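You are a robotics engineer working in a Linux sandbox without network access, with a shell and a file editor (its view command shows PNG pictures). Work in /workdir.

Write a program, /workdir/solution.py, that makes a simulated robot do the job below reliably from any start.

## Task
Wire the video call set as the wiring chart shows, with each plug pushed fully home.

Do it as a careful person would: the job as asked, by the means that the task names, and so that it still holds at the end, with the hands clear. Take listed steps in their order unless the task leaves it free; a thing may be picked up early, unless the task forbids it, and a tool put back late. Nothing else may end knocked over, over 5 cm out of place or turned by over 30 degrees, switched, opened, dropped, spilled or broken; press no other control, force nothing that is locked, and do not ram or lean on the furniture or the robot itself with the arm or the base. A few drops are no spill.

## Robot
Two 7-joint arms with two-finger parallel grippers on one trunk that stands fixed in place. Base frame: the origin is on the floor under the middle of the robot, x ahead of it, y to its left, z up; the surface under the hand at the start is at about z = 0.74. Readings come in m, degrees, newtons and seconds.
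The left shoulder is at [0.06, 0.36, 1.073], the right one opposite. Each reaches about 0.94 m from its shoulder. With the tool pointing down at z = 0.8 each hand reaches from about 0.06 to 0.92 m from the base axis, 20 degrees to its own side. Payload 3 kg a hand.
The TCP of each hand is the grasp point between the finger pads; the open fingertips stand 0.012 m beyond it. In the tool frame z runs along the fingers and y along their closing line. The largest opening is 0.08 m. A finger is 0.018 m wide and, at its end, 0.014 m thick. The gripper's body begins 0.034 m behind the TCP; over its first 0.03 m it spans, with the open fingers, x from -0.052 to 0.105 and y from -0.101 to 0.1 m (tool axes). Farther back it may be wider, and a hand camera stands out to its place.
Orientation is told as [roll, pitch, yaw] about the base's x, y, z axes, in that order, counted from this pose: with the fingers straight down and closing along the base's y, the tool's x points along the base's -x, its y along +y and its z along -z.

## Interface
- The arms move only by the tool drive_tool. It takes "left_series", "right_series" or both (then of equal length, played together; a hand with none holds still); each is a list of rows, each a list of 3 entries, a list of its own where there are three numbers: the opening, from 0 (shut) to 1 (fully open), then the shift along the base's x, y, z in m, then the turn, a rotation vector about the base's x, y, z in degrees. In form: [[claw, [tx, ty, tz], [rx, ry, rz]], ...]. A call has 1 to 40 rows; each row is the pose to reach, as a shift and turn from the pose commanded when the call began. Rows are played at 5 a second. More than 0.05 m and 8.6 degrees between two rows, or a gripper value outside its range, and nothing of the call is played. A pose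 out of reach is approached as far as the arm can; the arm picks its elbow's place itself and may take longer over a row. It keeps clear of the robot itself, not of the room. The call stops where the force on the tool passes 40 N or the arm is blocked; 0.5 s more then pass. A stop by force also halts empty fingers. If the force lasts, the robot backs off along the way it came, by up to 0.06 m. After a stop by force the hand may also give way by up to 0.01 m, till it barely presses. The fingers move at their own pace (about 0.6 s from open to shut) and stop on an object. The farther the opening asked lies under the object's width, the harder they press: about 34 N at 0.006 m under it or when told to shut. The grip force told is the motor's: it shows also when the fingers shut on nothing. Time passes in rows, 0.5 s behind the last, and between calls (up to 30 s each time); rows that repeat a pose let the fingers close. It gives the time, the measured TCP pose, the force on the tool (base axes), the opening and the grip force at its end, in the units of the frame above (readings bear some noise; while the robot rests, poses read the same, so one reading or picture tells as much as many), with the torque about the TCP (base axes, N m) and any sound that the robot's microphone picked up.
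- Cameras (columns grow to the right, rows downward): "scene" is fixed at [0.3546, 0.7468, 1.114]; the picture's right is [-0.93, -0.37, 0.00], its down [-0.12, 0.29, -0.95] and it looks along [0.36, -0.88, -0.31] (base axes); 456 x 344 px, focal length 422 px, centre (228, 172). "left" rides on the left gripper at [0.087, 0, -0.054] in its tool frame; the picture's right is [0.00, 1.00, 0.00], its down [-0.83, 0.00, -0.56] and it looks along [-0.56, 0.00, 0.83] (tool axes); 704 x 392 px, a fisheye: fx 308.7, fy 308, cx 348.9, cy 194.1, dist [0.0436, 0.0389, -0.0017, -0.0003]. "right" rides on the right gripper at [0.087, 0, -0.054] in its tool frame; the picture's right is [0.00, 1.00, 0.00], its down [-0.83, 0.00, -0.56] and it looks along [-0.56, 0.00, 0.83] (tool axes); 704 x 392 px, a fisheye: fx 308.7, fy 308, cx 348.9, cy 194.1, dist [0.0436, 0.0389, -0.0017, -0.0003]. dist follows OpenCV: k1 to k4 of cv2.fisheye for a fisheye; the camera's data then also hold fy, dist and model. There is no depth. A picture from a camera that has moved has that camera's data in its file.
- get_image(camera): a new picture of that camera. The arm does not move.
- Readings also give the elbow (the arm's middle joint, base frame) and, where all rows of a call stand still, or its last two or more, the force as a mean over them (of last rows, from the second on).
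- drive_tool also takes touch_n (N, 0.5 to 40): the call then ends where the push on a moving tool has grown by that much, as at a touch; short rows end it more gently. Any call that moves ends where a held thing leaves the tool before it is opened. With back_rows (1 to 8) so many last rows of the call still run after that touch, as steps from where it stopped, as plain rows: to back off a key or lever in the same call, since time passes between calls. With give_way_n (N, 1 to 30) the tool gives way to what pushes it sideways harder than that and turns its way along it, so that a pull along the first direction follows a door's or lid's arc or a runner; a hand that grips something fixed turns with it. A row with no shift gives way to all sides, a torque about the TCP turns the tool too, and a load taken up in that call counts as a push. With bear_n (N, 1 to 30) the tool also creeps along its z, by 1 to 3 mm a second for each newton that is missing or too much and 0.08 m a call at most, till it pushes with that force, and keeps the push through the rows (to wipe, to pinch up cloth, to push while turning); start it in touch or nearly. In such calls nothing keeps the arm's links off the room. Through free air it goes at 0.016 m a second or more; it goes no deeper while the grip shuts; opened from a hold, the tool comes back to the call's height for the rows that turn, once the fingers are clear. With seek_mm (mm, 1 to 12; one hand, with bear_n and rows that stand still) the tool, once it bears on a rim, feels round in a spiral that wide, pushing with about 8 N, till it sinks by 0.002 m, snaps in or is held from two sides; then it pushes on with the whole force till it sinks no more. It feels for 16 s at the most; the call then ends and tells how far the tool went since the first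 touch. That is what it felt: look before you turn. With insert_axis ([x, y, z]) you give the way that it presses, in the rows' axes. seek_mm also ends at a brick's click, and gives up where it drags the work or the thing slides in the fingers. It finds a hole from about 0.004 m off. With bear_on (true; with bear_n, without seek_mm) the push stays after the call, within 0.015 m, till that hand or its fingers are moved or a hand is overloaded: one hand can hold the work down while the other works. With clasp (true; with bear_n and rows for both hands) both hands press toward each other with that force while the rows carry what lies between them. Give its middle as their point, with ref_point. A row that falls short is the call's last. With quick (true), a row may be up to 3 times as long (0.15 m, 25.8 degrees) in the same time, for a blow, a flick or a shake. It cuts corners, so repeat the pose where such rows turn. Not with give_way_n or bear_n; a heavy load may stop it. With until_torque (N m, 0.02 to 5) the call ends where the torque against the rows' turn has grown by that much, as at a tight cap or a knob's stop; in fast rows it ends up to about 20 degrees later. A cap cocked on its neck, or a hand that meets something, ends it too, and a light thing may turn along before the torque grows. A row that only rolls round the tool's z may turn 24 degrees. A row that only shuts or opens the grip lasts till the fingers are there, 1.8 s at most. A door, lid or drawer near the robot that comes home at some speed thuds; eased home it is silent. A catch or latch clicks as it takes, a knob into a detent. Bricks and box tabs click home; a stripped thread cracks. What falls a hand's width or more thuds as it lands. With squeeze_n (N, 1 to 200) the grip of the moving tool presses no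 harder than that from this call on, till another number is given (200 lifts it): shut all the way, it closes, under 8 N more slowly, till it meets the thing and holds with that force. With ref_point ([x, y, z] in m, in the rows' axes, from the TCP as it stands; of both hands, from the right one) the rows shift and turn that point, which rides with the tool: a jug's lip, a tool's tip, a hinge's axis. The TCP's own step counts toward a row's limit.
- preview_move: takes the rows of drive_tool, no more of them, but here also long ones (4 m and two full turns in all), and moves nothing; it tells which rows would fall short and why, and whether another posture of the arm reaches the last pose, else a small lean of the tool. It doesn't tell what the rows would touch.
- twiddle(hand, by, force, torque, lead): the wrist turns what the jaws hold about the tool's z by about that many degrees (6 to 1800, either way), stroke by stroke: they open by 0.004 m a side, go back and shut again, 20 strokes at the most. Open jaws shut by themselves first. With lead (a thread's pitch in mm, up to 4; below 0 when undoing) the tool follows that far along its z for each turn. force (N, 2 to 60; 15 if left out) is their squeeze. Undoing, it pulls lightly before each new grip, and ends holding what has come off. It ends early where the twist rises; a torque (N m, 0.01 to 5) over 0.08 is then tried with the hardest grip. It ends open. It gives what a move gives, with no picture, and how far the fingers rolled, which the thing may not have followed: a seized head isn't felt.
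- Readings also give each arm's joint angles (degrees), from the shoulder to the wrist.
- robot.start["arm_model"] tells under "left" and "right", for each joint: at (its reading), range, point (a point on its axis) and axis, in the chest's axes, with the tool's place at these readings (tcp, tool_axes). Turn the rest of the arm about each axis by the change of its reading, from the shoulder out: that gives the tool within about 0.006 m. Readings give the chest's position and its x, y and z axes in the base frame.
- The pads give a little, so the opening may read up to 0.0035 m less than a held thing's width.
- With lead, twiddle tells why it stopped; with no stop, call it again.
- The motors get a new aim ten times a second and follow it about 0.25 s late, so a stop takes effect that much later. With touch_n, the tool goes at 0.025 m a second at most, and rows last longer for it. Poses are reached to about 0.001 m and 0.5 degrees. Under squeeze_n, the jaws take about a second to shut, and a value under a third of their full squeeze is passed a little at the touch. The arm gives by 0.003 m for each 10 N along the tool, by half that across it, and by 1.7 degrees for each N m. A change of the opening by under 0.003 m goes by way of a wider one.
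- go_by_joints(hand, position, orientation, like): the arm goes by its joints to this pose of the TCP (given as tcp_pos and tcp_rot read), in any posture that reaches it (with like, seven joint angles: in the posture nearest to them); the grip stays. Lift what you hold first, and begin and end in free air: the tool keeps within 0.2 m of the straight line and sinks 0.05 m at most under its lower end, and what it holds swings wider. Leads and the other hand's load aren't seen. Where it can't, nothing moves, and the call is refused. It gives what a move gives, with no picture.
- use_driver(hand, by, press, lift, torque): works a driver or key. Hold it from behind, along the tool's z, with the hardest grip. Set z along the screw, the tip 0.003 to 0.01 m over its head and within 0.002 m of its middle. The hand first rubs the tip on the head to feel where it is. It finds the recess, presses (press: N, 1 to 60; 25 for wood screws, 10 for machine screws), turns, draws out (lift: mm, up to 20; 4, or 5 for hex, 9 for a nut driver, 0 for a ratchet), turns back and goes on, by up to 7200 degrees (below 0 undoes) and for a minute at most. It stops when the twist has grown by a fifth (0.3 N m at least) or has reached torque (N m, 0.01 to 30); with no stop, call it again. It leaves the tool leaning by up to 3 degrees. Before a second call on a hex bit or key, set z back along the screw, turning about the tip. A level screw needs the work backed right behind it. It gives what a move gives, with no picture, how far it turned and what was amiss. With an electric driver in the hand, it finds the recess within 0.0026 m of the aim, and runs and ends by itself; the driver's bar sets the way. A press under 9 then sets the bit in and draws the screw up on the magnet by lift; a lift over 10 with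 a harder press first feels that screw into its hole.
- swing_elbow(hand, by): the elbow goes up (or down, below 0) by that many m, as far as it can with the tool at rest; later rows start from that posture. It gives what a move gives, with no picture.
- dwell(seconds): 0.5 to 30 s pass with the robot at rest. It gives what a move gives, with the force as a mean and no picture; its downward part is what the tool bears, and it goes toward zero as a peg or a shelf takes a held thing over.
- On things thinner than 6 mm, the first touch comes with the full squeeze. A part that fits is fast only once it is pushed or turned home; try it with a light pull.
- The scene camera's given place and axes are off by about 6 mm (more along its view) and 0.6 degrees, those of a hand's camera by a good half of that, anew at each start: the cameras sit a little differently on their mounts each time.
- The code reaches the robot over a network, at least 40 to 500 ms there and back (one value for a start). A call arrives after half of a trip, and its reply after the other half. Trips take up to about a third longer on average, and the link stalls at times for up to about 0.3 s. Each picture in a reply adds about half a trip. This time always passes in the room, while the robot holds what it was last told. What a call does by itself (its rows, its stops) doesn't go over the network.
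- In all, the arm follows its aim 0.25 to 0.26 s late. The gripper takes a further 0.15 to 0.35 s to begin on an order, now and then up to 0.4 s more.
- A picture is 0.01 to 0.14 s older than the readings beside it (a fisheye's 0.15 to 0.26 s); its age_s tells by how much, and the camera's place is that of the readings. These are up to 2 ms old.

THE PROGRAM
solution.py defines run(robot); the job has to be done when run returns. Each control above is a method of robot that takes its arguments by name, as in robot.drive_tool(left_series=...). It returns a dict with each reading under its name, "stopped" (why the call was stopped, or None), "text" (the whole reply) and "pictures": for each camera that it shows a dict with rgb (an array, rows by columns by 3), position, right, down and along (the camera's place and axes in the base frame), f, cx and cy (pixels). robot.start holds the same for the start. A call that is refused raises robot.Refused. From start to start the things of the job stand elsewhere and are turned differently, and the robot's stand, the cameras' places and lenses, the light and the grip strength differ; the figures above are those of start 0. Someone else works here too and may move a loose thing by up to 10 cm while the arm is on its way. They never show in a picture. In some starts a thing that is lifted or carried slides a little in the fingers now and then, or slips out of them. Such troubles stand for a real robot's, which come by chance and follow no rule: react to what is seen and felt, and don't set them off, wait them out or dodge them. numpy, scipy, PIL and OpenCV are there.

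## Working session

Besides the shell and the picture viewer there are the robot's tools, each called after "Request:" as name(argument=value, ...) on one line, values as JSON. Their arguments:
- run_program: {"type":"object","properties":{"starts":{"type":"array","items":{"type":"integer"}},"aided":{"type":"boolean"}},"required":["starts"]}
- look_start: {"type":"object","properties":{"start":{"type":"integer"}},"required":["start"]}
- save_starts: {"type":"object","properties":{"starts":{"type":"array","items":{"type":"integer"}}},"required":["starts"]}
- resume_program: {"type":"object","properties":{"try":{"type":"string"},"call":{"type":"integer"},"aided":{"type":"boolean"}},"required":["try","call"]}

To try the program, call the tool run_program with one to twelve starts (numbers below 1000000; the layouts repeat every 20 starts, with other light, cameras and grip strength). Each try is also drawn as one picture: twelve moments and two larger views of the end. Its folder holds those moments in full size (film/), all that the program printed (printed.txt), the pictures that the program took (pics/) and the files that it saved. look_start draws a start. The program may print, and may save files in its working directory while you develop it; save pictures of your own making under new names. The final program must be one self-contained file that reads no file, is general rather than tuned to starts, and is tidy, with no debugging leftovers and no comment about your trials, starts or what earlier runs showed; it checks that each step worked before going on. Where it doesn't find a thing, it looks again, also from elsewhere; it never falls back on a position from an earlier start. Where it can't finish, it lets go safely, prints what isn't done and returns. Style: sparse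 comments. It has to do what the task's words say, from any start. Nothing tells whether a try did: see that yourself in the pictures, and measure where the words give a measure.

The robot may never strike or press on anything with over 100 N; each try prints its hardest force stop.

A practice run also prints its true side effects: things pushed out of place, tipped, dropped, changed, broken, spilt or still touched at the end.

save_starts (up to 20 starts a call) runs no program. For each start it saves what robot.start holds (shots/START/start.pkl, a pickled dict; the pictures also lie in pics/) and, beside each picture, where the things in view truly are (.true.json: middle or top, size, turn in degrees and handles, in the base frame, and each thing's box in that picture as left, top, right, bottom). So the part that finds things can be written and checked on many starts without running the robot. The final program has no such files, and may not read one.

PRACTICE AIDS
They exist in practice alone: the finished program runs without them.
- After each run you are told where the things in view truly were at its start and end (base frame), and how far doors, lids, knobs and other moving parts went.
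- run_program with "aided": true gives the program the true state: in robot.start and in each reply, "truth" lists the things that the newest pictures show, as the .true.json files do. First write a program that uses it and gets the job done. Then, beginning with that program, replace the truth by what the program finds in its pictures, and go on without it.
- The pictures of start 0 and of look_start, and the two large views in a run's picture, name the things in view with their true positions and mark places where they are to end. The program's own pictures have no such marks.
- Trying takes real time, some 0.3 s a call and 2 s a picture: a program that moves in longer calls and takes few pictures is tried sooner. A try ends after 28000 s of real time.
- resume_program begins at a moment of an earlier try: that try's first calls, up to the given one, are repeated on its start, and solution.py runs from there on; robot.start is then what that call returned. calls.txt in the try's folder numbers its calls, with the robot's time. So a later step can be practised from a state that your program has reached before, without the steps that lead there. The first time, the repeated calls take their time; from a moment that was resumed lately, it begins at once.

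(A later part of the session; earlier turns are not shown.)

```bash
cd /workdir && sed -n 1,560p solution.py
```

```text
"""Wire the video call set as its wiring chart shows.

Work is done in the bench frame: origin on the table under the hub's middle socket,
x into the devices, y to the left, z up. Angles of a hand are (yaw, roll, pitch) in degrees.
"""
from collections import Counter, namedtuple
from contextlib import suppress
from functools import cached_property, lru_cache
from itertools import product

import cv2
import numpy as np
from scipy import ndimage
from scipy.optimize import least_squares, minimize
from scipy.spatial.transform import Rotation

# Lead: its socket on the hub, its socket on the other device.
CHART = {
    "black": ("hub VIDEO", "monitor VIDEO"),
    "green": ("hub SOUND", "speakerphone IN"),
    "red": ("hub USB 2", "camera USB"),
    "yellow": ("hub NET", "router NET 1"),
    "white": ("hub DC", "power DC"),
}
COLOURS = list(CHART)
WIRED = {name for pair in CHART.values() for name in pair}

Socket = namedtuple("Socket", "y width height round shade")
SOCKETS = {
    "monitor VIDEO": Socket(0.357, 0.0150, 0.0055, False, 0.15),
    "speakerphone IN": Socket(0.239, 0.0044, 0.0044, True, 0.45),
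    "speakerphone OUT": Socket(0.195, 0.0044, 0.0044, True, 0.45),
    "hub VIDEO": Socket(0.110, 0.0150, 0.0055, False, 1.0),
    "hub MIC": Socket(0.072, 0.0044, 0.0044, True, 1.0),
    "hub SOUND": Socket(0.036, 0.0044, 0.0044, True, 1.0),
    "hub USB 1": Socket(0.0, 0.0130, 0.0055, False, 1.0),
    "hub USB 2": Socket(-0.036, 0.0130, 0.0055, False, 1.0),
    "hub NET": Socket(-0.072, 0.0127, 0.0090, False, 1.0),
    "hub DC": Socket(-0.108, 0.0064, 0.0064, True, 1.0),
    "camera USB": Socket(-0.193, 0.0130, 0.0055, False, 0.15),
    "router NET 1": Socket(-0.277, 0.0127, 0.0090, False, 0.3),
    "router NET 2": Socket(-0.319, 0.0127, 0.0090, False, 0.3),
    "power DC": Socket(-0.403, 0.0064, 0.0064, True, 0.9),
}
SOCKET_Z = 0.026
TABLE_Z = 0.74

# Solids behind the front faces as (least x, least y, greatest y, height).
OBSTACLES = np.array([
    (0.0, -0.433, 0.422, 0.052),      # cases
    (0.022, -0.220, -0.166, 0.125),   # conference camera's head
    (0.052, 0.245, 0.470, 0.240),     # screen
    (0.060, -0.335, -0.260, 0.175),   # aerials
    (0.110, -0.400, 0.400, 0.320),    # chart
])

Shape = namedtuple("Shape", "width height round tip tip_width")
SHAPES = {
    "black": Shape(0.021, 0.012, False, 0.009, 0.014),
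    "green": Shape(0.012, 0.012, True, 0.014, 0.0035),
    "red": Shape(0.017, 0.012, False, 0.009, 0.012),
    "yellow": Shape(0.015, 0.013, False, 0.013, 0.0117),
    "white": Shape(0.013, 0.013, True, 0.010, 0.0055),
}
BODY, BOOT, CABLE = 0.032, 0.012, 0.0046
LEAD = 0.526  # between the middles of a lead's plugs

OPENING = 0.08
UPRIGHT = (0.0, 0.0, 0.0)
TOOL_DOWN = np.diag([-1.0, 1.0, -1.0])
CAMERA_PLACE = np.array([0.087, 0.0, -0.054])
CAMERA_AXES = np.array([[0, 1, 0], [-0.8268, 0, -0.5625], [-0.5625, 0, 0.8268]])


class Setback(Exception):
    """A step did not work and has to be planned anew."""


def turn(angles):
    return Rotation.from_euler("ZXY", angles, degrees=True).as_matrix()


def angles_of(matrix, near_yaw=0.0):
    angles = Rotation.from_matrix(matrix).as_euler("ZXY", degrees=True)
    angles[0] = near_yaw + wrap(angles[0] - near_yaw)
    return angles


def wrap(degrees):
    return (degrees + 180) % 360 - 180


def heading(yaw):
    return np.array([np.cos(np.radians(yaw)), np.sin(np.radians(yaw)), 0.0])


def yaw_of(way):
    return np.degrees(np.arctan2(way[1], way[0]))


def at_height(point, z):
    return np.array([point[0], point[1], z])


def lattice(*axes):
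    return np.stack(np.meshgrid(*axes, indexing="ij"), -1)


def span(half, step):
    count = int(round(half / step))
    return np.arange(-count, count + 1) * step


def clearance(place, angles, opening):
    """The gap between a hand in this pose and the devices."""
    parts = [lattice([-0.009, 0.009], [-opening / 2 - thick, opening / 2 + thick], [z])
             for thick, z in ((0.014, -0.012), (0.026, 0.022), (0.032, 0.034))]
    parts += [lattice([-0.018, 0.018], span(0.1, 0.005), [0.034]),
              lattice([-0.03, 0.03], span(0.1, 0.025), [0.07]),
              lattice([0.052], span(0.04, 0.02), [0.042, 0.082]),
              lattice([-0.115, -0.09, -0.06], [-0.03, 0.03], [0.046, 0.09]),
              lattice([-0.05, 0.0, 0.05], span(0.05, 0.025), [0.12, 0.2, 0.28])]
    x, y, z = (place + np.concatenate([part.reshape(-1, 3) for part in parts]) @ turn(angles).T).T[..., None]
    front, right, left, top = OBSTACLES.T
    return np.max([front - x, right - y, y - left, z - top], axis=0).min()


class Bench:
    """Where the devices, their sockets and the table's edges are."""

    def __init__(self):
        self.origin = np.array([0.0, 0.0, TABLE_Z])
        self.yaw = 0.0
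        self.sockets = {name: np.array([0.0, s.y, SOCKET_Z]) for name, s in SOCKETS.items()}
        self.front, self.left, self.right = -np.inf, np.inf, -np.inf

    @property
    def axes(self):
        return turn([self.yaw, 0, 0])

    @property
    def has_edges(self):
        return np.isfinite(self.front)

    def holds(self, points, margin):
        x, y = points[..., 0], points[..., 1]
        return (x > self.front + margin) & (y < self.left - margin) & (y > self.right + margin)


class View:
    """A hand camera's picture with the tool's pose at that time."""

    def __init__(self, hand, picture):
        self.hand, self.bench = hand, hand.bench
        self.rgb = picture["rgb"].astype(np.float32)
        self.focal = np.array([picture["f"], picture["fy"]])
        self.centre = np.array([picture["cx"], picture["cy"]])
        self.bend = np.r_[np.asarray(picture["dist"])[::-1], 1.0]
        self.tool = hand.base_pose()
        self.place()

    def place(self):
        bench, mount = self.bench, self.hand.mount
        self.tcp = (self.tool[0] - bench.origin) @ bench.axes
        self.turn = bench.axes.T @ self.tool[1]
        axes = CAMERA_AXES @ (self.turn @ TOOL_DOWN).T
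        self.eye = self.tcp + self.turn @ TOOL_DOWN @ CAMERA_PLACE + mount[:3] @ axes
        self.axes = Rotation.from_rotvec(mount[3:]).as_matrix() @ axes

    def project(self, points):
        local = (np.asarray(points) - self.eye) @ self.axes.T
        radius = np.hypot(local[..., 0], local[..., 1]) + 1e-12
        angle = np.arctan2(radius, local[..., 2])
        scale = angle * np.polyval(self.bend, angle ** 2) / radius
        return self.centre + self.focal * local[..., :2] * scale[..., None]

    def on_table(self, pixels):
        flat = (np.asarray(pixels, float) - self.centre) / self.focal
        bent = angle = np.linalg.norm(flat, axis=-1, keepdims=True) + 1e-12
        for _ in range(10):
            angle = bent / np.polyval(self.bend, angle ** 2)
        rays = np.concatenate([flat * np.sin(angle) / bent, np.cos(angle)], -1) @ self.axes
        return self.eye - rays * self.eye[2] / np.minimum(rays[..., 2:], -1e-3)

    @cached_property
    def scores(self):
        return colour_scores(self)

    def sample(self, points):
        pixels = self.project(points).astype(np.float32)
        return cv2.remap(self.rgb, pixels, None, cv2.INTER_CUBIC).clip(0, 255)

    def shows(self, points, margin=0.002):
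        """Which points lie in the picture and are not behind the hand's own fingers."""
        pixels = self.project(points)
        size = np.array(self.rgb.shape[1::-1])
        seen = ((pixels > 4) & (pixels < size - 5)).all(-1)
        seen &= np.linalg.norm(pixels - self.centre, axis=-1) < 0.49 * size[0]
        tool = self.turn @ TOOL_DOWN
        eye = (self.eye - self.tcp) @ tool
        rays = (np.asarray(points) - self.eye) @ tool
        for x in (0.0095, 0.003, -0.003, -0.0095):
            share = (x - eye[0]) / np.minimum(rays[..., 0], -1e-6)
            out = abs(eye[1] + share * rays[..., 1]) - self.tool[2] / 2
            z = eye[2] + share * rays[..., 2]
            thick = np.interp(z, [-0.022, -0.005], [0.027, 0.015]) + margin
            finger = (out > -margin) & (out < thick) & (z < 0.012 + margin)
            seen &= (share > 1) | ~(finger | (z < -0.03))
        return seen


class Hand:
    """One arm, moved in the bench frame."""

    def __init__(self, rig, name, side):
        self.rig, self.bench, self.name, self.side = rig, rig.bench, name, side
        self.shoulder = np.add(rig.reply["chest position"], rig.reply["arm_model"][name]["point"][0])
        self.mount = np.zeros(6)
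        self.easy_posture = self.read("joint angles").tolist()
        self.opening = OPENING
        self.yaw = 0.0
        self.aim = self.base_pose()[:2]

    def read(self, what):
        return np.array(self.rig.reply[f"{self.name}_{what}"], float)

    def base_pose(self):
        matrix = Rotation.from_euler("xyz", self.read("tcp_rot"), degrees=True).as_matrix()
        return self.read("tcp_pos"), matrix, self.gap

    @property
    def gap(self):
        return float(self.read("finger_gap"))

    @property
    def place(self):
        return (self.read("tcp_pos") - self.bench.origin) @ self.bench.axes

    @property
    def angles(self):
        return angles_of(self.bench.axes.T @ self.base_pose()[1], self.yaw)

    def path(self, waypoints, step, twist=7.5):
        """Base-frame poses, one a row, from the commanded pose through the waypoints."""
        axes = self.bench.axes
        last = np.r_[(self.aim[0] - self.bench.origin) @ axes, angles_of(axes.T @ self.aim[1], self.yaw)]
        poses = []
        for place, angles in waypoints:
            change = np.r_[place, angles] - last
            count = max(np.linalg.norm(change[:3]) / step, abs(change[3:]).sum() / twist, 1)
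            for share in np.linspace(0, 1, int(np.ceil(count)) + 1)[1:]:
                pose = last + share * change
                poses.append((self.bench.origin + axes @ pose[:3], axes @ turn(pose[3:]), pose[3]))
            last = last + change
        return poses

    def rows(self, poses):
        claw = float(np.clip(self.opening / OPENING, 0, 1))
        rows, last = [], np.zeros(3)
        for place, matrix, _ in poses:
            short = Rotation.from_matrix(matrix @ self.aim[1].T).as_rotvec(degrees=True)
            last = short if np.linalg.norm(short - last) < 180 else short * (1 - 360 / np.linalg.norm(short))
            rows.append([claw, (place - self.aim[0]).tolist(), last.tolist()])
        return rows

    def follow(self, poses, interrupted):
        """Keep track of the commanded pose after a call; tell whether its end was reached."""
        place, matrix, _ = self.base_pose()
        misses = [np.linalg.norm(place - p) + 0.1 * np.linalg.norm(matrix - m) for p, m, _ in poses]
        self.yaw = poses[int(np.argmin(misses))][2]
        goal, goal_matrix, _ = poses[-1]
        share = 1.0 if interrupted or misses[-1] > 0.006 else 0.4
        error = Rotation.from_matrix(matrix @ goal_matrix.T).as_rotvec()
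        self.aim = (goal + share * (place - goal), Rotation.from_rotvec(share * error).as_matrix() @ goal_matrix)
        return misses[-1] < 0.012

    def reaches(self, *waypoints):
        rows = self.rows(self.path(waypoints, 0.2, 45))
        return "short" not in self.rig.robot.preview_move(**{self.name + "_series": rows})["text"]

    def move(self, *waypoints, **options):
        return self.rig.drive({self: waypoints}, **options)

    def route(self, place, angles, height):
        """Waypoints up, across and down, as far back from the devices as the hand needs."""
        start, tilt = self.place, self.angles
        first, last = (at_height(point, max(point[2], height)) for point in (start, place))
        for back in (0.0, -0.07, -0.11, -0.16):
            ends = [np.r_[min(point[0], back), point[1:], turned] for point, turned in ((first, tilt), (last, angles))]
            if all(clearance(pose[:3], pose[3:], OPENING) > 0.015 for pose in np.linspace(*ends, 25)):
                break
        points = [np.r_[start, tilt], np.r_[first, tilt], *ends, np.r_[last, angles], np.r_[place, angles]]
        kept = [new for old, new in zip(points, points[1:]) if not np.allclose(old, new)] or points[-1:]
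        return [(pose[:3], pose[3:]) for pose in kept for _ in range(2)][:-1]

    def travel(self, place, angles, height=0.09, **options):
        if not self.move(*self.route(place, angles, height), **options):
            raise Setback(self.rig.reply["stopped"] or f"the {self.name} hand fell short")

    def go(self, place, angles):
        """Bring the empty hand to a pose, first unwinding an arm whose shoulder or wrist has turned over."""
        joints = self.read("joint angles")
        if abs(joints[[0, 4]]).max() > 100 or joints[5] < -15:
            self.unwind()
        if np.linalg.norm(self.place - place) > 0.02 or abs(self.angles - angles).max() > 3:
            self.travel(place, angles)

    def unwind(self):
        free = np.array([-0.3, self.side * 0.3, 0.32])
        if not self.move(*self.route(free, UPRIGHT, 0.09)):
            self.move(*self.route(free, self.angles, 0.09))
        if self.rig.reply["stopped"]:
            raise Setback(self.rig.reply["stopped"])
        position = (self.bench.origin + self.bench.axes @ free).tolist()
        with suppress(self.rig.robot.Refused):
            self.rig.note(self.rig.robot.go_by_joints(hand=self.name, position=position, orientation=[0, 0, 0],
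                                                      like=self.easy_posture))
            self.aim, self.yaw = self.base_pose()[:2], 0.0

    def raise_elbow(self):
        for _ in range(3):
            if abs(self.read("joint angles")[2]) > 20:
                self.rig.note(self.rig.robot.swing_elbow(hand=self.name, by=0.2))

    def settle(self, place, angles, within=0.0006):
        for _ in range(3):
            if abs(self.place - place).max() < within:
                break
            self.move((place, angles))

    def land(self, place, angles, touch_n):
        """Go down to a pose just over the table, slowing at the end; tell whether nothing was touched."""
        steps = [(np.add(place, [0, 0, rise]), angles) for rise in (0.007, 0.004, 0.0025, 0.0015, 0.0007, 0.0)]
        return self.move(*steps, touch_n=touch_n, step=0.005)

    def grip(self, opening):
        self.opening = opening
        self.rig.play({self: [(*self.aim, self.yaw)] * 3})

    def press(self):
        """Feel the held plug into the socket ahead and push till it goes no farther."""
        way = self.bench.axes[:, 0].tolist()
        self.rig.play({self: [(*self.aim, self.yaw)] * 11}, insert_axis=way, bear_n=18, seek_mm=4)

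    def look(self):
        return View(self, self.rig.robot.get_image(camera=self.name)["pictures"][self.name])


class Rig:
    """The robot's two hands and its latest readings."""

    def __init__(self, robot):
        self.robot, self.reply = robot, robot.start
        self.bench = Bench()
        self.heard = Counter()
        self.left, self.right = self.hands = Hand(self, "left", 1), Hand(self, "right", -1)

    def other(self, hand):
        return self.right if hand is self.left else self.left

    def note(self, reply):
        self.reply = reply
        for sound in ("snap", "pop"):
            self.heard[sound] += str(reply.get("heard", "")).count(sound)

    def play(self, paths, **options):
        series = {hand.name + "_series": hand.rows(poses) for hand, poses in paths.items()}
        self.note(self.robot.drive_tool(**series, **options))
        stopped = bool(self.reply["stopped"])
        reached = [hand.follow(poses, stopped or "bear_n" in options) for hand, poses in paths.items()]
        return all(reached) and not stopped

    def drive(self, waypoints, step=0.04, **options):
        """Move hands through their waypoints; tell whether they got to the end."""
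        paths = {hand: hand.path(points, step) for hand, points in waypoints.items()}
        count = max(map(len, paths.values())) + 1
        paths = {hand: poses + poses[-1:] * (count - len(poses)) for hand, poses in paths.items()}
        size = int(np.ceil(count / np.ceil(count / 22)))
        return all(self.play({hand: poses[i:i + size] for hand, poses in paths.items()}, **options)
                   for i in range(0, count, size))


def router_foot(view):
    """The middle of the blue router's lower front edge, if it is in view."""
    red, green, blue = np.moveaxis(cv2.GaussianBlur(view.rgb, (0, 0), 1), -1, 0)
    labels, count = ndimage.label((blue > 1.15 * red + 4) & (blue > 1.2 * green + 2))
    sizes = np.bincount(labels.ravel())[1:]
    for label in np.argsort(-sizes)[:min(count, 4)]:
        points = view.on_table(np.argwhere(labels == label + 1)[:, ::-1])
        near = np.percentile(points[:, 0], 1)
        edge = points[points[:, 0] < near + 0.015, 1]
        if sizes[label] > 300 and 0.4 < near < 1.0 and 0.06 < np.ptp(edge) < 0.13:
            return np.array([near, (edge.min() + edge.max()) / 2, 0.0])
    return None


def socket_pattern(socket, points):
    y, z = points[..., 1], points[..., 2]
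    outside = np.maximum(abs(y) - socket.width / 2, abs(z) - socket.height / 2)
    if socket.round:
        outside = np.hypot(y, z) - socket.width / 2
    shade = np.interp(outside, [-0.0001, 0.0001, 0.0006, 0.0008], [0.1, 0.5, 0.5, socket.shade])
    return shade.astype(np.float32)


def face_patch(half_y, half_z, step):
    return lattice([0.0], span(half_y, step), span(half_z, step))[0]


def align_with_hub(view, bench):
    """Shift and turn the bench frame onto the hub's row of sockets."""
    strip = face_patch(0.125, 0.008, 0.001)
    pattern = np.min([socket_pattern(s, strip - [0, s.y, 0])
                      for name, s in SOCKETS.items() if name.startswith("hub")], axis=0)
    pattern = cv2.GaussianBlur(pattern, (0, 0), 1.0)
    patch = face_patch(0.19, 0.028, 0.001)
    best = (0.6, None, None)
    for yaw in span(10, 2):
        for depth in np.arange(-0.13, 0.04, 0.003):
            points = patch @ turn([yaw, 0, 0]).T + [depth, 0, SOCKET_Z]
            scores = cv2.matchTemplate(view.sample(points).mean(2), pattern, cv2.TM_CCOEFF_NORMED)
            i, j = np.unravel_index(scores.argmax(), scores.shape)
            if scores[i, j] > best[0]:
                best = (scores[i, j], yaw, points[i + len(pattern) // 2, j + pattern.shape[1] // 2])
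    if best[1] is None:
        return False
    bench.origin = bench.origin + bench.axes @ (best[2] - [0, 0, SOCKET_Z])
    bench.yaw += best[1]
    return True


def socket_pixel(view, name, place, reach):
    """Where the socket shows in the view, searched within reach of its supposed place."""
    sight = place - view.eye
    distance = np.linalg.norm(sight)
    if distance > 0.3 or sight[0] < 0.55 * distance or not view.shows(place, 0.005):
        return None
    socket, step = SOCKETS[name], 0.0002
    half = np.array([socket.width, socket.height]) / 2 + 0.003
    pattern = cv2.GaussianBlur(socket_pattern(socket, face_patch(*half, step)), (0, 0), 2)
    image = view.sample(place + face_patch(*(half + reach), step)).mean(2)
    scores = cv2.matchTemplate(image, pattern, cv2.TM_CCOEFF_NORMED)
    peak = np.array(np.unravel_index(scores.argmax(), scores.shape))
    shift = (peak - (np.array(scores.shape) - 1) / 2) * step
    if scores.max() < 0.65 or abs(shift).max() > reach - 2 * step:
        return None
    return view.project(place + np.r_[0.0, shift])


def adjust(rig, views, reach):
    """Fit both camera mounts, the bench frame and each device's place to the sockets seen."""
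    bench = rig.bench
    devices = sorted({name.split()[0] for name in SOCKETS} - {"hub"})
    sightings = []
    for view in views:
        view.place()
        found = {name: socket_pixel(view, name, place, reach) for name, place in bench.sockets.items()}
        found = {name: pixel for name, pixel in found.items() if pixel is not None}
        if found:
            sightings.append((view, found))

    def misfit(x):
        rig.left.mount, rig.right.mount = x[:6].copy(), x[6:12].copy()
        bench.origin, bench.yaw = x[12:15].copy(), np.degrees(x[15])
        shifts = dict(zip(devices, x[16:].reshape(-1, 2)), hub=(0, 0))
        for name, socket in SOCKETS.items():
            dx, dy = shifts[name.split()[0]]
            bench.sockets[name] = np.array([dx, socket.y + dy, SOCKET_Z])
        errors = []
        for view, found in sightings:
            view.place()
            errors.append((view.project([bench.sockets[n] for n in found]) - list(found.values())).ravel())
        return np.concatenate(errors + [x[:12] * 25, x[16:] * 300])

    start = np.r_[rig.left.mount, rig.right.mount, bench.origin, np.radians(bench.yaw), np.zeros(2 * len(devices))]
    fit = least_squares(misfit, start, loss="soft_l1", f_scale=0.4, x_scale=0.001, max_nfev=60)
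    error = np.median(abs(misfit(fit.x)))
    return error, Counter(name for _, found in sightings for name in found)


def find_devices(rig):
    views = [View(hand, rig.robot.start["pictures"][hand.name]) for hand in rig.hands[::-1]]
    for x, y in ((0.52, 0.25), (0.62, 0.35), (0.42, 0.35), (0.52, 0.45), (None, None)):
        for view in views:
            foot = router_foot(view)
            if foot is not None:
                middle = (SOCKETS["router NET 1"].y + SOCKETS["router NET 2"].y) / 2
                rig.bench.origin = rig.bench.origin + foot - [0, middle, 0]
                return
        if x is None:
            raise Setback("the devices were not found")
        rig.drive({hand: [([x, hand.side * y, 0.36], UPRIGHT)] for hand in rig.hands})
        views = [hand.look() for hand in rig.hands[::-1]]


def rest_pose(hand):
    return [-0.2, hand.side * 0.45, 0.28], UPRIGHT


def calibrate(rig):
    """Find the sockets and, from several views of them, how the cameras sit on the hands."""
    find_devices(rig)
    views = []
    for hand in rig.hands:
        side = hand.side
        rig.drive({rig.other(hand): [rest_pose(rig.other(hand))],
                   hand: [([-0.19, side * 0.15, 0.2], [0, 0, -5])]})
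        for x, y in ((-0.12, 0.03), (-0.15, 0.08), (-0.15, -0.03)):
            hand.move(([x, side * y, 0.13], [0, 0, -16]))
            view = hand.look()
            if views or align_with_hub(view, rig.bench):
                views.append(view)
                break
        else:
            raise Setback("the hub's sockets were not found")
        poses = [([-0.09, -0.04 * side, 0.12], [28 * side, -18 * side, -8]),
                 ([-0.07, 0.03 * side, 0.16], UPRIGHT),
                 ([-0.05, 0.0, 0.11], [0, 0, -23]),
                 ([-0.09, 0.08 * side, 0.12], [-35 * side, 18 * side, -12]),
                 ([-0.065, 0.24 * side, 0.09], [0, 0, -14]),
                 ([-0.065, 0.35 * side, 0.09], [0, 0, -14])]
        for pose in poses:
            hand.move(pose)
            views.append(hand.look())
    adjust(rig, views, 0.012)
    for shift in (0.03, -0.03, None):
        error, counts = adjust(rig, views, 0.004)
        missing = [name for name in SOCKETS if name in WIRED and not counts[name]]
        if not missing and error < 0.8:
            return
        if shift is None:
            raise Setback("the sockets could not be measured")
        for name in missing:
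            hand = rig.left if SOCKETS[name].y > 0 else rig.right
            rig.other(hand).go(*rest_pose(rig.other(hand)))
            hand.move(([-0.06, SOCKETS[name].y + shift, 0.075], [0, 0, -14]))
            views.append(hand.look())
        adjust(rig, views, 0.012)


# Typical looks against the table's wood: logarithms of brightness, red/green and green/blue.
LOOKS = {
    "grey": [(-1.35, -0.10, -0.15), (-0.85, -0.04, -0.09), (-0.85, -0.22, -0.32), (-0.50, -0.18, -0.26),
             (-0.15, -0.21, -0.28), (0.20, -0.20, -0.26), (0.63, -0.22, -0.28)],
    "green": [(-0.13, -0.90, 0.19), (-0.65, -0.65, 0.25), (-0.15, -0.55, 0.10)],
    "red": [(-0.27, 0.75, -0.22), (-0.75, 0.75, -0.10), (-0.05, 0.50, -0.25)],
    "yellow": [(0.08, -0.03, 0.90), (-0.40, 0.05, 0.90), (0.30, -0.17, 0.45)],
    "table": [(0.0, 0.0, 0.0), (-0.45, 0.06, 0.08), (-0.08, -0.22, 0.04), (0.20, -0.06, -0.07)],
}
SHADING = np.array([[1 / 3, 1, 0], [1 / 3, -1, 1], [1 / 3, 0, -1]], np.float32)


def colour_scores(view):
    """For each pixel and lead, from -1 (surely something else) to 1 (surely that colour)."""
    looks = np.log(view.rgb + 5) @ SHADING
    height, width = looks.shape[:2]
    ground = view.on_table(lattice(np.arange(height), np.arange(width))[..., ::-1])
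    seen = view.shows(ground, 0.0005)
    table = seen & (ground[..., 0] < 0) & view.bench.holds(ground, 0.005)
    if table.sum() < 2000:
```

View /workdir/runs/044_start155/film.png

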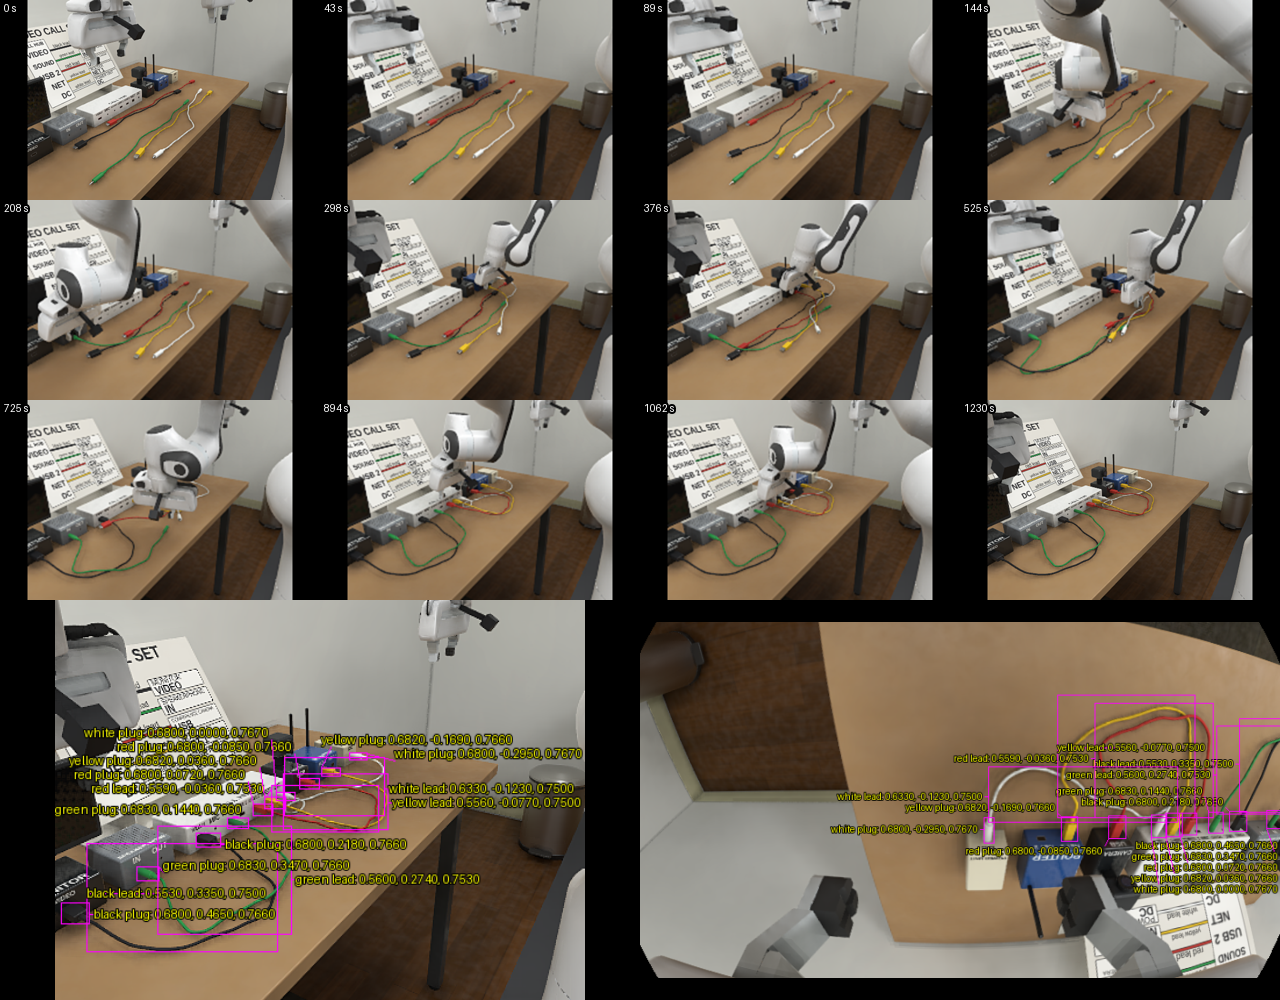

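```bash
cd /workdir
sed -n 560,980p solution.py
```

```text
    if table.sum() < 2000:
        raise Setback("too little of the table is in view")
    looks -= np.median(looks[table], axis=0)
    wood = (table & (abs(looks) < [0.7, 0.1, 0.1]).all(-1)).astype(np.float32)
    sums = cv2.blur(cv2.blur(np.dstack([looks * wood[..., None], wood]), (61, 61)), (61, 61))
    looks -= sums[..., :3] / (sums[..., 3:] + 0.02)
    distances = np.stack([np.min([np.linalg.norm((looks - np.float32(look)) * np.float32([0.55, 1, 1]), axis=-1)
                                  for look in samples], axis=0) for samples in LOOKS.values()], -1)
    ranked = np.sort(distances, -1)
    rival = np.where(distances == ranked[..., :1], ranked[..., 1:2], ranked[..., :1])
    scores = dict(zip(LOOKS, np.moveaxis(2.5 * (rival - distances) / (rival + distances), -1, 0)))
    scores["black"] = np.minimum(scores["grey"], 8 * (0.15 - looks[..., 0]) * seen)
    scores["white"] = np.minimum(scores["grey"], 8 * (0.25 + looks[..., 0]))
    return np.dstack([scores[colour] for colour in COLOURS]).clip(-1, 1)


class Plug:
    """A plug's pose: the middle of its body, with its own x toward the metal tip."""

    def __init__(self, colour, place, axes, score=0.0, overhang=0.0):
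        self.colour, self.shape = colour, SHAPES[colour]
        self.place, self.axes = np.asarray(place, float), axes
        self.score, self.overhang = score, overhang

    @property
    def yaw(self):
        return yaw_of(self.axes[:, 0])

    @property
    def pitch(self):
        return np.degrees(np.arcsin(-self.axes[2, 0]))

    def point(self, local):
        return self.place + np.asarray(local) @ self.axes.T

    def moved(self, change):
        """This plug shifted along its own axes, then turned about them."""
        return Plug(self.colour, self.point(change[:3]), self.axes @ turn(change[3:]))

    def within(self, place, angles):
        """This plug's pose as told from a hand in the given pose."""
        return Plug(self.colour, (self.place - place) @ turn(angles), turn(angles).T @ self.axes)

    def outlines(self, view):
        return [hull(view.project(self.point(solid))) for solid in plug_solids(self.shape)]


@lru_cache
def plug_solids(shape):
    """Corners of the body and of the boot behind it, in the plug's own axes."""
    angle = np.radians(np.arange(11.25, 360, 22.5))
    ring = np.stack([0 * angle, np.cos(angle), np.sin(angle)], -1)
    core = (ring if shape.round else np.sign(ring)) * (np.array([0, shape.width, shape.height]) / 2 - 0.0018)
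    body = [core + ring * radius + [end * (BODY / 2 - inset), 0, 0]
            for end in (1, -1) for radius, inset in ((0.0019, 0.0012), (0.0007, 0.0))]
    boot = [ring * 0.004 - [BODY / 2, 0, 0], ring * 0.0028 - [BODY / 2 + BOOT, 0, 0]]
    return np.concatenate(body), np.concatenate(boot)


def hull(pixels):
    return cv2.convexHull(pixels.astype(np.float32))[:, 0]


def sum_within(row_sums, outline):
    sides = np.roll(outline, -1, 0) - outline
    points = outline[:, None] + sides[:, None] * np.linspace(1 / 32, 31 / 32, 16)[:, None]
    values = ndimage.map_coordinates(row_sums, [points[..., 1], points[..., 0] - 0.5], order=1, mode="nearest")
    return values.mean(1) @ sides[:, 1]


def fit_plug(guess, views, doubt):
    """Move the guess, by about as much as the doubt allows, till its outline fills the colour in all views."""
    index = COLOURS.index(guess.colour)
    evidence = []
    for view in views:
        own = view.scores[..., index]
        weight = np.where(view.scores.max(-1) > 0, 1.0, 1.3)
        area = sum(map(cv2.contourArea, guess.outlines(view)))
        evidence.append((view, np.cumsum(own * weight, 1), area))

    def filled(plug, power):
        total = 0.0
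        for view, sums, area in evidence:
            body, boot = plug.outlines(view)
            shared, both = cv2.intersectConvexConvex(body, boot)
            twice = sum_within(sums, hull(both)) if shared > 0 else 0.0
            total += (sum_within(sums, body) + sum_within(sums, boot) - twice) / area ** power
        return total

    best = minimize(lambda x: 0.25 * x @ x - filled(guess.moved(x * doubt), 0.5), np.zeros(6),
                    method="BFGS", options={"eps": 0.003, "maxiter": 30})
    plug = guess.moved(best.x * doubt)
    plug.score = filled(plug, 1) / len(views)
    return plug


def locate(guess, views):
    """Fit a plug found in the first view, at the height that the other views bear out."""
    ray = (views[0].eye - guess.place) / (views[0].eye[2] - guess.place[2])
    fits = []
    for rise in (0.0, 0.012, 0.024, 0.036, 0.052):
        start = Plug(guess.colour, guess.place + rise * ray, guess.axes)
        fits.append(fit_plug(start, views, [0.005, 0.005, 0.003, 10, 4, 5]))
        if fits[-1].score > 0.8:
            break
    return max(fits, key=lambda plug: plug.score - 2 * plug.place[2])


def rolled(plug, gap, views):
    """The flat plug turned about its length so as to fit the gap between the pads and the views."""
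    rolls = np.arange(-75, 91, 15)
    widths = plug.shape.width * np.cos(np.radians(rolls)) + plug.shape.height * abs(np.sin(np.radians(rolls)))
    fits = [fit_plug(Plug(plug.colour, plug.place, turn([plug.yaw, roll, 0])), views, [0.002, 0.002, 0.002, 3, 4, 3])
            for roll in rolls[(abs(widths - gap - 0.0007) < 0.002) & (rolls != 0)]]
    return max(fits, key=lambda fit: fit.score, default=None)


class TableMap:
    """What lies where on the table, seen from straight above."""

    step = 0.0015

    def __init__(self, views, level=0.005):
        self.views, self.bench = views, views[0].bench
        bench, step = self.bench, self.step
        self.points = lattice(np.arange(bench.front, 0.02, step), np.arange(bench.right, bench.left, step),
                              [level])[:, :, 0]
        self.colours = np.zeros(self.points.shape[:2] + (len(COLOURS),), np.float32)
        nearest = np.full(self.points.shape[:2], np.inf)
        for view in views:
            distance = np.linalg.norm(self.points - view.eye, axis=-1)
            better = view.shows(self.points) & (distance < np.minimum(nearest, 2.6 * view.eye[2]))
            pixels = view.project(self.points).astype(np.float32)
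            self.colours[better] = cv2.remap(view.scores, pixels, None, cv2.INTER_LINEAR)[better] / 2 + 0.5
            nearest[better] = distance[better]
        self.colours[self.points[..., 0] > -0.005] *= [0, 1, 1, 1, 0]
        self.colours[~bench.holds(self.points, 0.003)] = 0

    def read(self, layer, points):
        cells = (np.asarray(points)[..., :2] - self.points[0, 0, :2]) / self.step
        return ndimage.map_coordinates(layer, np.moveaxis(cells, -1, 0), order=0, mode="nearest")

    def images_of(self, point):
        """Where a point above the table may appear on this map."""
        rise = point[2] - self.points[0, 0, 2]
        return [point + (point - view.eye) * rise / (view.eye[2] - point[2]) for view in self.views]

    def layer(self, colour):
        return self.colours[..., COLOURS.index(colour)]

    def plugs(self, colour):
        """The likeliest plugs of a lead, best first."""
        shape, layer = SHAPES[colour], np.ascontiguousarray(self.layer(colour))
        patch = lattice(span(0.026, self.step), span(0.026, self.step), [0.0])[:, :, 0]
        yaws, scores = np.arange(0, 180, 7.5), []
        for yaw in yaws:
            along, across, _ = np.moveaxis(abs(patch @ turn([yaw, 0, 0])), -1, 0)
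            outside = np.maximum(along - BODY / 2, across - shape.width / 2)
            body, rim = outside < 0, (outside > 0.003) & (outside < 0.007) & (across > 0.005)
            scores.append(cv2.filter2D(layer, -1, body / body.sum() - 0.6 * rim / rim.sum()))
        best, found = np.max(scores, 0), []
        while len(found) < 4 and best.max() > 0.5:
            i, j = np.unravel_index(best.argmax(), best.shape)
            yaw = yaws[np.argmax([score[i, j] for score in scores])]
            place = at_height(self.points[i, j], shape.height / 2)
            ways = [Plug(colour, place, turn([yaw + flip, 0, 0]), best[i, j]) for flip in (0, 180)]
            found.append(max(ways, key=self.tail_share))
            best[np.linalg.norm(self.points - place, axis=-1) < 0.03] = 0
        return found

    def tail_share(self, plug):
        """How much of the stretch behind the plug shows its boot and cable."""
        back, spread = np.moveaxis(lattice(np.arange(0.003, 0.036, 0.001), span(0.4, 0.04)), -1, 0)
        fan = np.stack([-BODY / 2 - back, spread * (back + 0.003), 0 * back], -1)
        return self.read(self.layer(plug.colour), plug.point(fan)).max(1).mean()

    def heights(self, colour, plugged):
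        """Roughly how high the other leads, and all that rises to a socket, stand."""
        heights = np.zeros(self.points.shape[:2])
        for other in COLOURS:
            there = self.layer(other) > 0.6
            if other != colour:
                thick = ndimage.binary_dilation(ndimage.distance_transform_edt(there) > 3.4, iterations=4)
                heights = np.max([heights, CABLE * there, 0.013 * thick], axis=0)
            for name in plugged.intersection(CHART[other]):
                rising = there & (np.hypot(self.points[..., 0], self.points[..., 1] - SOCKETS[name].y) < 0.12)
                heights[ndimage.binary_dilation(rising, iterations=4)] = 0.03
        return heights

    def cable(self, plug, length):
        """Places and yaws along the cable, from the plug's boot backward."""
        layer = np.maximum(self.layer(plug.colour), 0.3 * self.colours.max(-1))
        place, yaw = plug.point([-BODY / 2 - BOOT, 0, 0]), plug.yaw
        ahead = lattice(-np.arange(0.002, 0.018, 0.001), span(0.002, 0.001), [0.0])
        trace = []
        for _ in range(int(length / 0.005)):
            share, yaw = max((self.read(layer, place + ahead @ turn([yaw + bend, 0, 0]).T).mean() - abs(bend) / 600,
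                              yaw + bend) for bend in span(28, 4))
            if share < 0.25:
                break
            place = at_height(place - 0.005 * heading(yaw), CABLE / 2)
            trace.append((place, yaw))
        return trace

    def far_end(self, plug):
        """Where the lead's other plug must be, judged by where its cable goes out of sight."""
        pieces = ndimage.label((self.layer(plug.colour) > 0.55) & (self.points[..., 0] < -0.012))[0]
        there = (pieces > 0) & (np.bincount(pieces.ravel())[pieces] > 25)
        labels, count = ndimage.label(ndimage.binary_dilation(there, iterations=12))
        if not count:
            return None
        lead = labels == np.bincount(labels[there]).argmax()
        distance = np.where(lead, np.linalg.norm(self.points - plug.place, axis=-1), np.inf)
        reached, trace = distance == distance.min(), []
        while (front := ndimage.binary_dilation(reached, iterations=4, mask=lead) & ~reached).any():
            reached |= front
            if (front & there).any():
                trace.append(self.points[front & there].mean(0))
        if len(trace) < 20:
            return None
        yaw = yaw_of(trace[-2] - trace[-6])
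        end = Plug(plug.colour, trace[-2] + (BODY / 2 + BOOT) * heading(yaw), turn([yaw, 0, 0]))
        if not self.bench.holds(end.place, 0.0):
            course = [plug.place, *trace[4:-4:4], end.place]
            end.overhang = np.clip(LEAD - np.linalg.norm(np.diff(course, axis=0), axis=1).sum() + 0.02, 0.0, 0.2)
        return end


def measure_table(bench, views):
    """Find the table's front and side edges as the sharpest steps in brightness."""
    def edge(view, points, steps):
        profile = np.median(np.log(view.sample(points).mean(-1) + 20), axis=1)
        change = abs(ndimage.gaussian_filter1d(profile, 2, order=1))
        return steps[np.argmax(change * ndimage.minimum_filter1d(view.shows(points).mean(1) > 0.7, 9))]

    outward, backward = np.arange(0.46, 0.8, 0.002), -np.arange(0.2, 0.5, 0.002)
    bench.left, bench.right = [
        edge(view, lattice([-0.2, -0.17, -0.14, -0.11, -0.08], side * outward, [0.0])[:, :, 0].swapaxes(0, 1),
             side * outward) for view, side in zip(views, (1, -1))]
    bench.front = min(edge(view, lattice(backward, view.eye[1] + span(0.2, 0.01), [0.0])[:, :, 0], backward)
                      for view in views)


Grasp = namedtuple("Grasp", "cost kind place angles width leeway")
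HOLD_BACK = 0.003
PLAY = 0.009
SKIM = 0.0017


def seated(bench, colour, name, skew=0.0):
    return Plug(colour, bench.sockets[name] - BODY / 2 * heading(skew), turn([skew, 0, 0]))


def home_pose(socket):
    """The hand's pose with a plug home, leaning back as far as it must to clear the devices."""
    place = socket + [-BODY / 2 - HOLD_BACK, 0, 0.009]
    lean = next((lean for lean in (-12, -15, -18) if clearance(place, [0, 0, lean], 0.03) > 0.004), -21)
    return place, np.array([0.0, 0.0, lean])


def finger_depth(angles, opening):
    """How far under the TCP the fingers' lowest corner is."""
    reach = opening / 2 + 0.014
    return -(lattice([-0.009, 0.009], [-reach, reach], [-0.012]) @ turn(angles)[2]).min()


def is_square(gap, width, flat):
    return (-0.0019 if flat else -0.0032) < gap - width < 0.0005


def plan_grasps(plug, table, heights, lean, anchors):
    """Ways to take hold of a plug or its cable, which is traced from the plug and from the given seated ends.

    Only the kind "inserting" is fit to push the plug into a socket.
    """
    shape = plug.shape
    deepest = max(plug.place[2] - shape.height / 2 - 0.0015, 0.0)
    highest = deepest + (shape.height / 2 - 0.0005 if shape.round else shape.height - 0.0045)
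    holds = []
    for back in (HOLD_BACK, 0.007, -0.002) if plug.score else ():
        place = plug.point([-back, 0, 0])
        extra = 40 * abs(back - HOLD_BACK)
        if lean is not None and back > 0:
            limit = min(highest, deepest + 0.0068)
            holds += [(extra, "inserting", place, yaw, lean, shape.width, deepest, limit)
                      for yaw in (plug.yaw - 360, plug.yaw, plug.yaw + 360) if abs(yaw) < 255]
        holds += [(2 + extra, "body", place, wrap(plug.yaw + flip), 0, shape.width, deepest, highest)
                  for flip in (0, 180)]
    stretch = list(enumerate(table.cable(plug, 0.17)[2:]))
    for anchor in anchors:
        stretch += zip(range(52, 0, -1), table.cable(anchor, 0.42)[40:])
    for count, (place, yaw) in stretch:
        holds += [(3.5 + 0.06 * count, "cable", place, wrap(yaw + flip), 0, CABLE, 0.0, 0.0021) for flip in (0, 180)]

    grasps = []
    for cost, kind, place, yaw, pitch, width, lowest, limit in holds:
        axes, reach = turn([yaw, 0, 0]), (width + PLAY) / 2 + 0.014
        spine = place + lattice(span(0.011, 0.001), [0.0], [0.0]) @ axes.T
        if (abs(yaw) > 135 and not pitch) or table.read(table.layer(plug.colour), spine).mean() < 0.8:
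            continue
        soles = [lattice(span(0.009 + margin, 0.001), np.arange(width / 2 + 0.001, reach + margin, 0.001), [0.0])
                 for margin in (0.0025, 0.008)]
        under, around = [np.array([table.read(heights, place + sole * [1, side, 1] @ axes.T).ravel()
                                   for side in (1, -1)]) for sole in soles]
        floor = max(np.percentile(under, 93, axis=1).max() - 0.001, lowest)
        for roll, rise in product((0, 2, -2, 4, -4, 5, -5, 6, -6, 8, -8), (0.0, 0.001, 0.002, 0.003)):
            angles = np.array([yaw, roll, pitch], float)
            z = floor + rise + 0.0008 + finger_depth(angles, width + PLAY)
            tips = z - 0.012 * turn(angles)[2, 2]
            tcp = at_height(place - axes[:, 1] * (z - place[2]) * np.tan(np.radians(roll)), z)
            if tips <= limit and clearance(tcp, angles, width + PLAY) > 0.002:
                awkward = 150 * (tips - lowest) + abs(roll) / 20 + 500 * around.mean() + max(abs(yaw) - 100, 0) / 120
                grasps.append(Grasp(cost + awkward, kind, tcp, angles, width, limit - tips + 0.0015))
                break
    return grasps


def free_spot(plug, grip, goal, table, heights, anchors):
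    """Where to bring the grip so that the plug, trailing behind it, lands in a clear place near the goal."""
    clutter = ndimage.gaussian_filter(heights, 0.018 / table.step)
    spots = table.points[::5, ::5, :2].reshape(-1, 2)
    spots = spots[table.bench.holds(spots, 0.06) & (spots[:, 0] < -0.11)]
    tow, moves, ways = (grip - plug.place)[:2], spots - grip[:2], plug.place[:2] - spots
    trail, distances = np.linalg.norm(tow) + plug.overhang, np.linalg.norm(ways, axis=1) + 1e-6
    landings = spots + ways * (trail / distances)[:, None]
    cost = 10 * ((landings - goal[:2]) ** 2).sum(1) + 400 * table.read(clutter, landings) + (distances < trail + 0.04)
    cost += 100 * abs(landings[:, 0] - landings[:, 0].clip(table.bench.front + 0.06, -0.11))
    cost += 15 * (np.linalg.norm(moves, axis=1) * np.linalg.norm(tow) - moves @ tow)
    for anchor in anchors:
        cost += 200 * (np.linalg.norm(spots - anchor[:2] + [0.05, 0], axis=1) + trail - (LEAD - 0.07)).clip(0)
    return at_height(spots[cost.argmin()], 0.0)


def skimming(spot, pitch):
    """The pose with the shut fingertips just over the table."""
    angles = (0.0, 0.0, pitch)
    return at_height(spot, SKIM + finger_depth(angles, 0.0)), angles


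def comb_stroke(socket, side, table, heights, blocked):
    """A fingertip's way from a free spot beside a seated plug out along its cable, then outward in an arc about it.

    The arc narrows by as much cable as winds on the finger, so that the plug is not pulled.
    """
    sole = lattice(span(0.014, 0.002), span(0.019, 0.002), [0.0])
    usual = np.array([-0.06, socket[1] - side * 0.035, 0.0])

    def hindrance(spot):
        under = table.read(heights, spot + sole)
        away = np.linalg.norm((spot - usual) * [2.5 if spot[0] < usual[0] else 1, 1, 0])
        refusals = sum(np.linalg.norm((spot - place)[:2]) < 0.015 for place in blocked)
        return 100 * under.mean() + 0.2 * under.any() + away + 0.3 * refusals

    spots = usual + lattice(np.arange(-0.04, 0.031, 0.01), -side * np.arange(0, 0.051, 0.01), [0.0])
    start = min(spots.reshape(-1, 3), key=hindrance)
    boot = socket - [BODY + BOOT, 0, 0]
    arc = [boot - radius * heading(-side * angle) for radius, angle in np.linspace((0.132, -12), (0.113, 64), 6)]
    return [skimming(start, -12 if start[0] > -0.055 else 0)] + [skimming(spot, 0) for spot in arc]


def curve(*controls):
    share = np.linspace(0, 1, 40)[:, None]
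    return sum(weight * share ** i * (1 - share) ** (3 - i) * at_height(point, 0)
               for i, (weight, point) in enumerate(zip((1, 3, 3, 1), controls)))


# A task without a socket only lays the plug down near its goal.
Task = namedtuple("Task", "plug socket goal")


def lead_of(name):
    return next(colour for colour in CHART if name in CHART[colour])


def side_of(colour):
    return int(np.sign(SOCKETS[CHART[colour][1]].y))


def viewing_pose(place):
    return np.array([min(place[0] + 0.03, -0.05), place[1], 0.12]), UPRIGHT


class Job:
    """Plug in the leads' outer ends, so that none can slide off the table. Comb the left leads apart from
    the right ones, so that their loops cannot hook. Plug in the hub ends, then look at and push every plug.
    """

    def __init__(self, robot):
        self.rig = Rig(robot)
        self.bench = self.rig.bench
        self.plugged, self.doubtful, self.checked = set(), set(), set()
        self.combings = 0
        self.blocked = []               # spots where the combing fingers could not get down
        self.tries = Counter()          # by lead and socket
        self.failed_grasps = Counter()  # by lead, socket and kind of grasp
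        self.failed_looks = Counter()   # by lead
        self.failed_checks = Counter()  # by socket

    def hands_for(self, *places):
        def stretch(hand):
            shoulder = (hand.shoulder - self.bench.origin) @ self.bench.axes
            return max(np.linalg.norm(place - shoulder) for place in places)
        return sorted(self.rig.hands, key=stretch)

    def send(self, hand, place, angles):
        """Bring an empty hand to a pose, with the other one out of its way."""
        idle = self.rig.other(hand)
        idle.go(*rest_pose(idle))
        hand.opening = OPENING
        hand.go(place, angles)

    def survey(self, spread):
        poses = {hand: ([-0.13, hand.side * spread, 0.28], [0, 0, 20]) for hand in self.rig.hands}
        self.rig.drive({hand: hand.route(*pose, 0.1) for hand, pose in poses.items()})
        for hand, pose in poses.items():
            hand.go(*pose)
            hand.raise_elbow()
        views = [hand.look() for hand in self.rig.hands]
        if not self.bench.has_edges:
            measure_table(self.bench, views)
        return TableMap(views)
```

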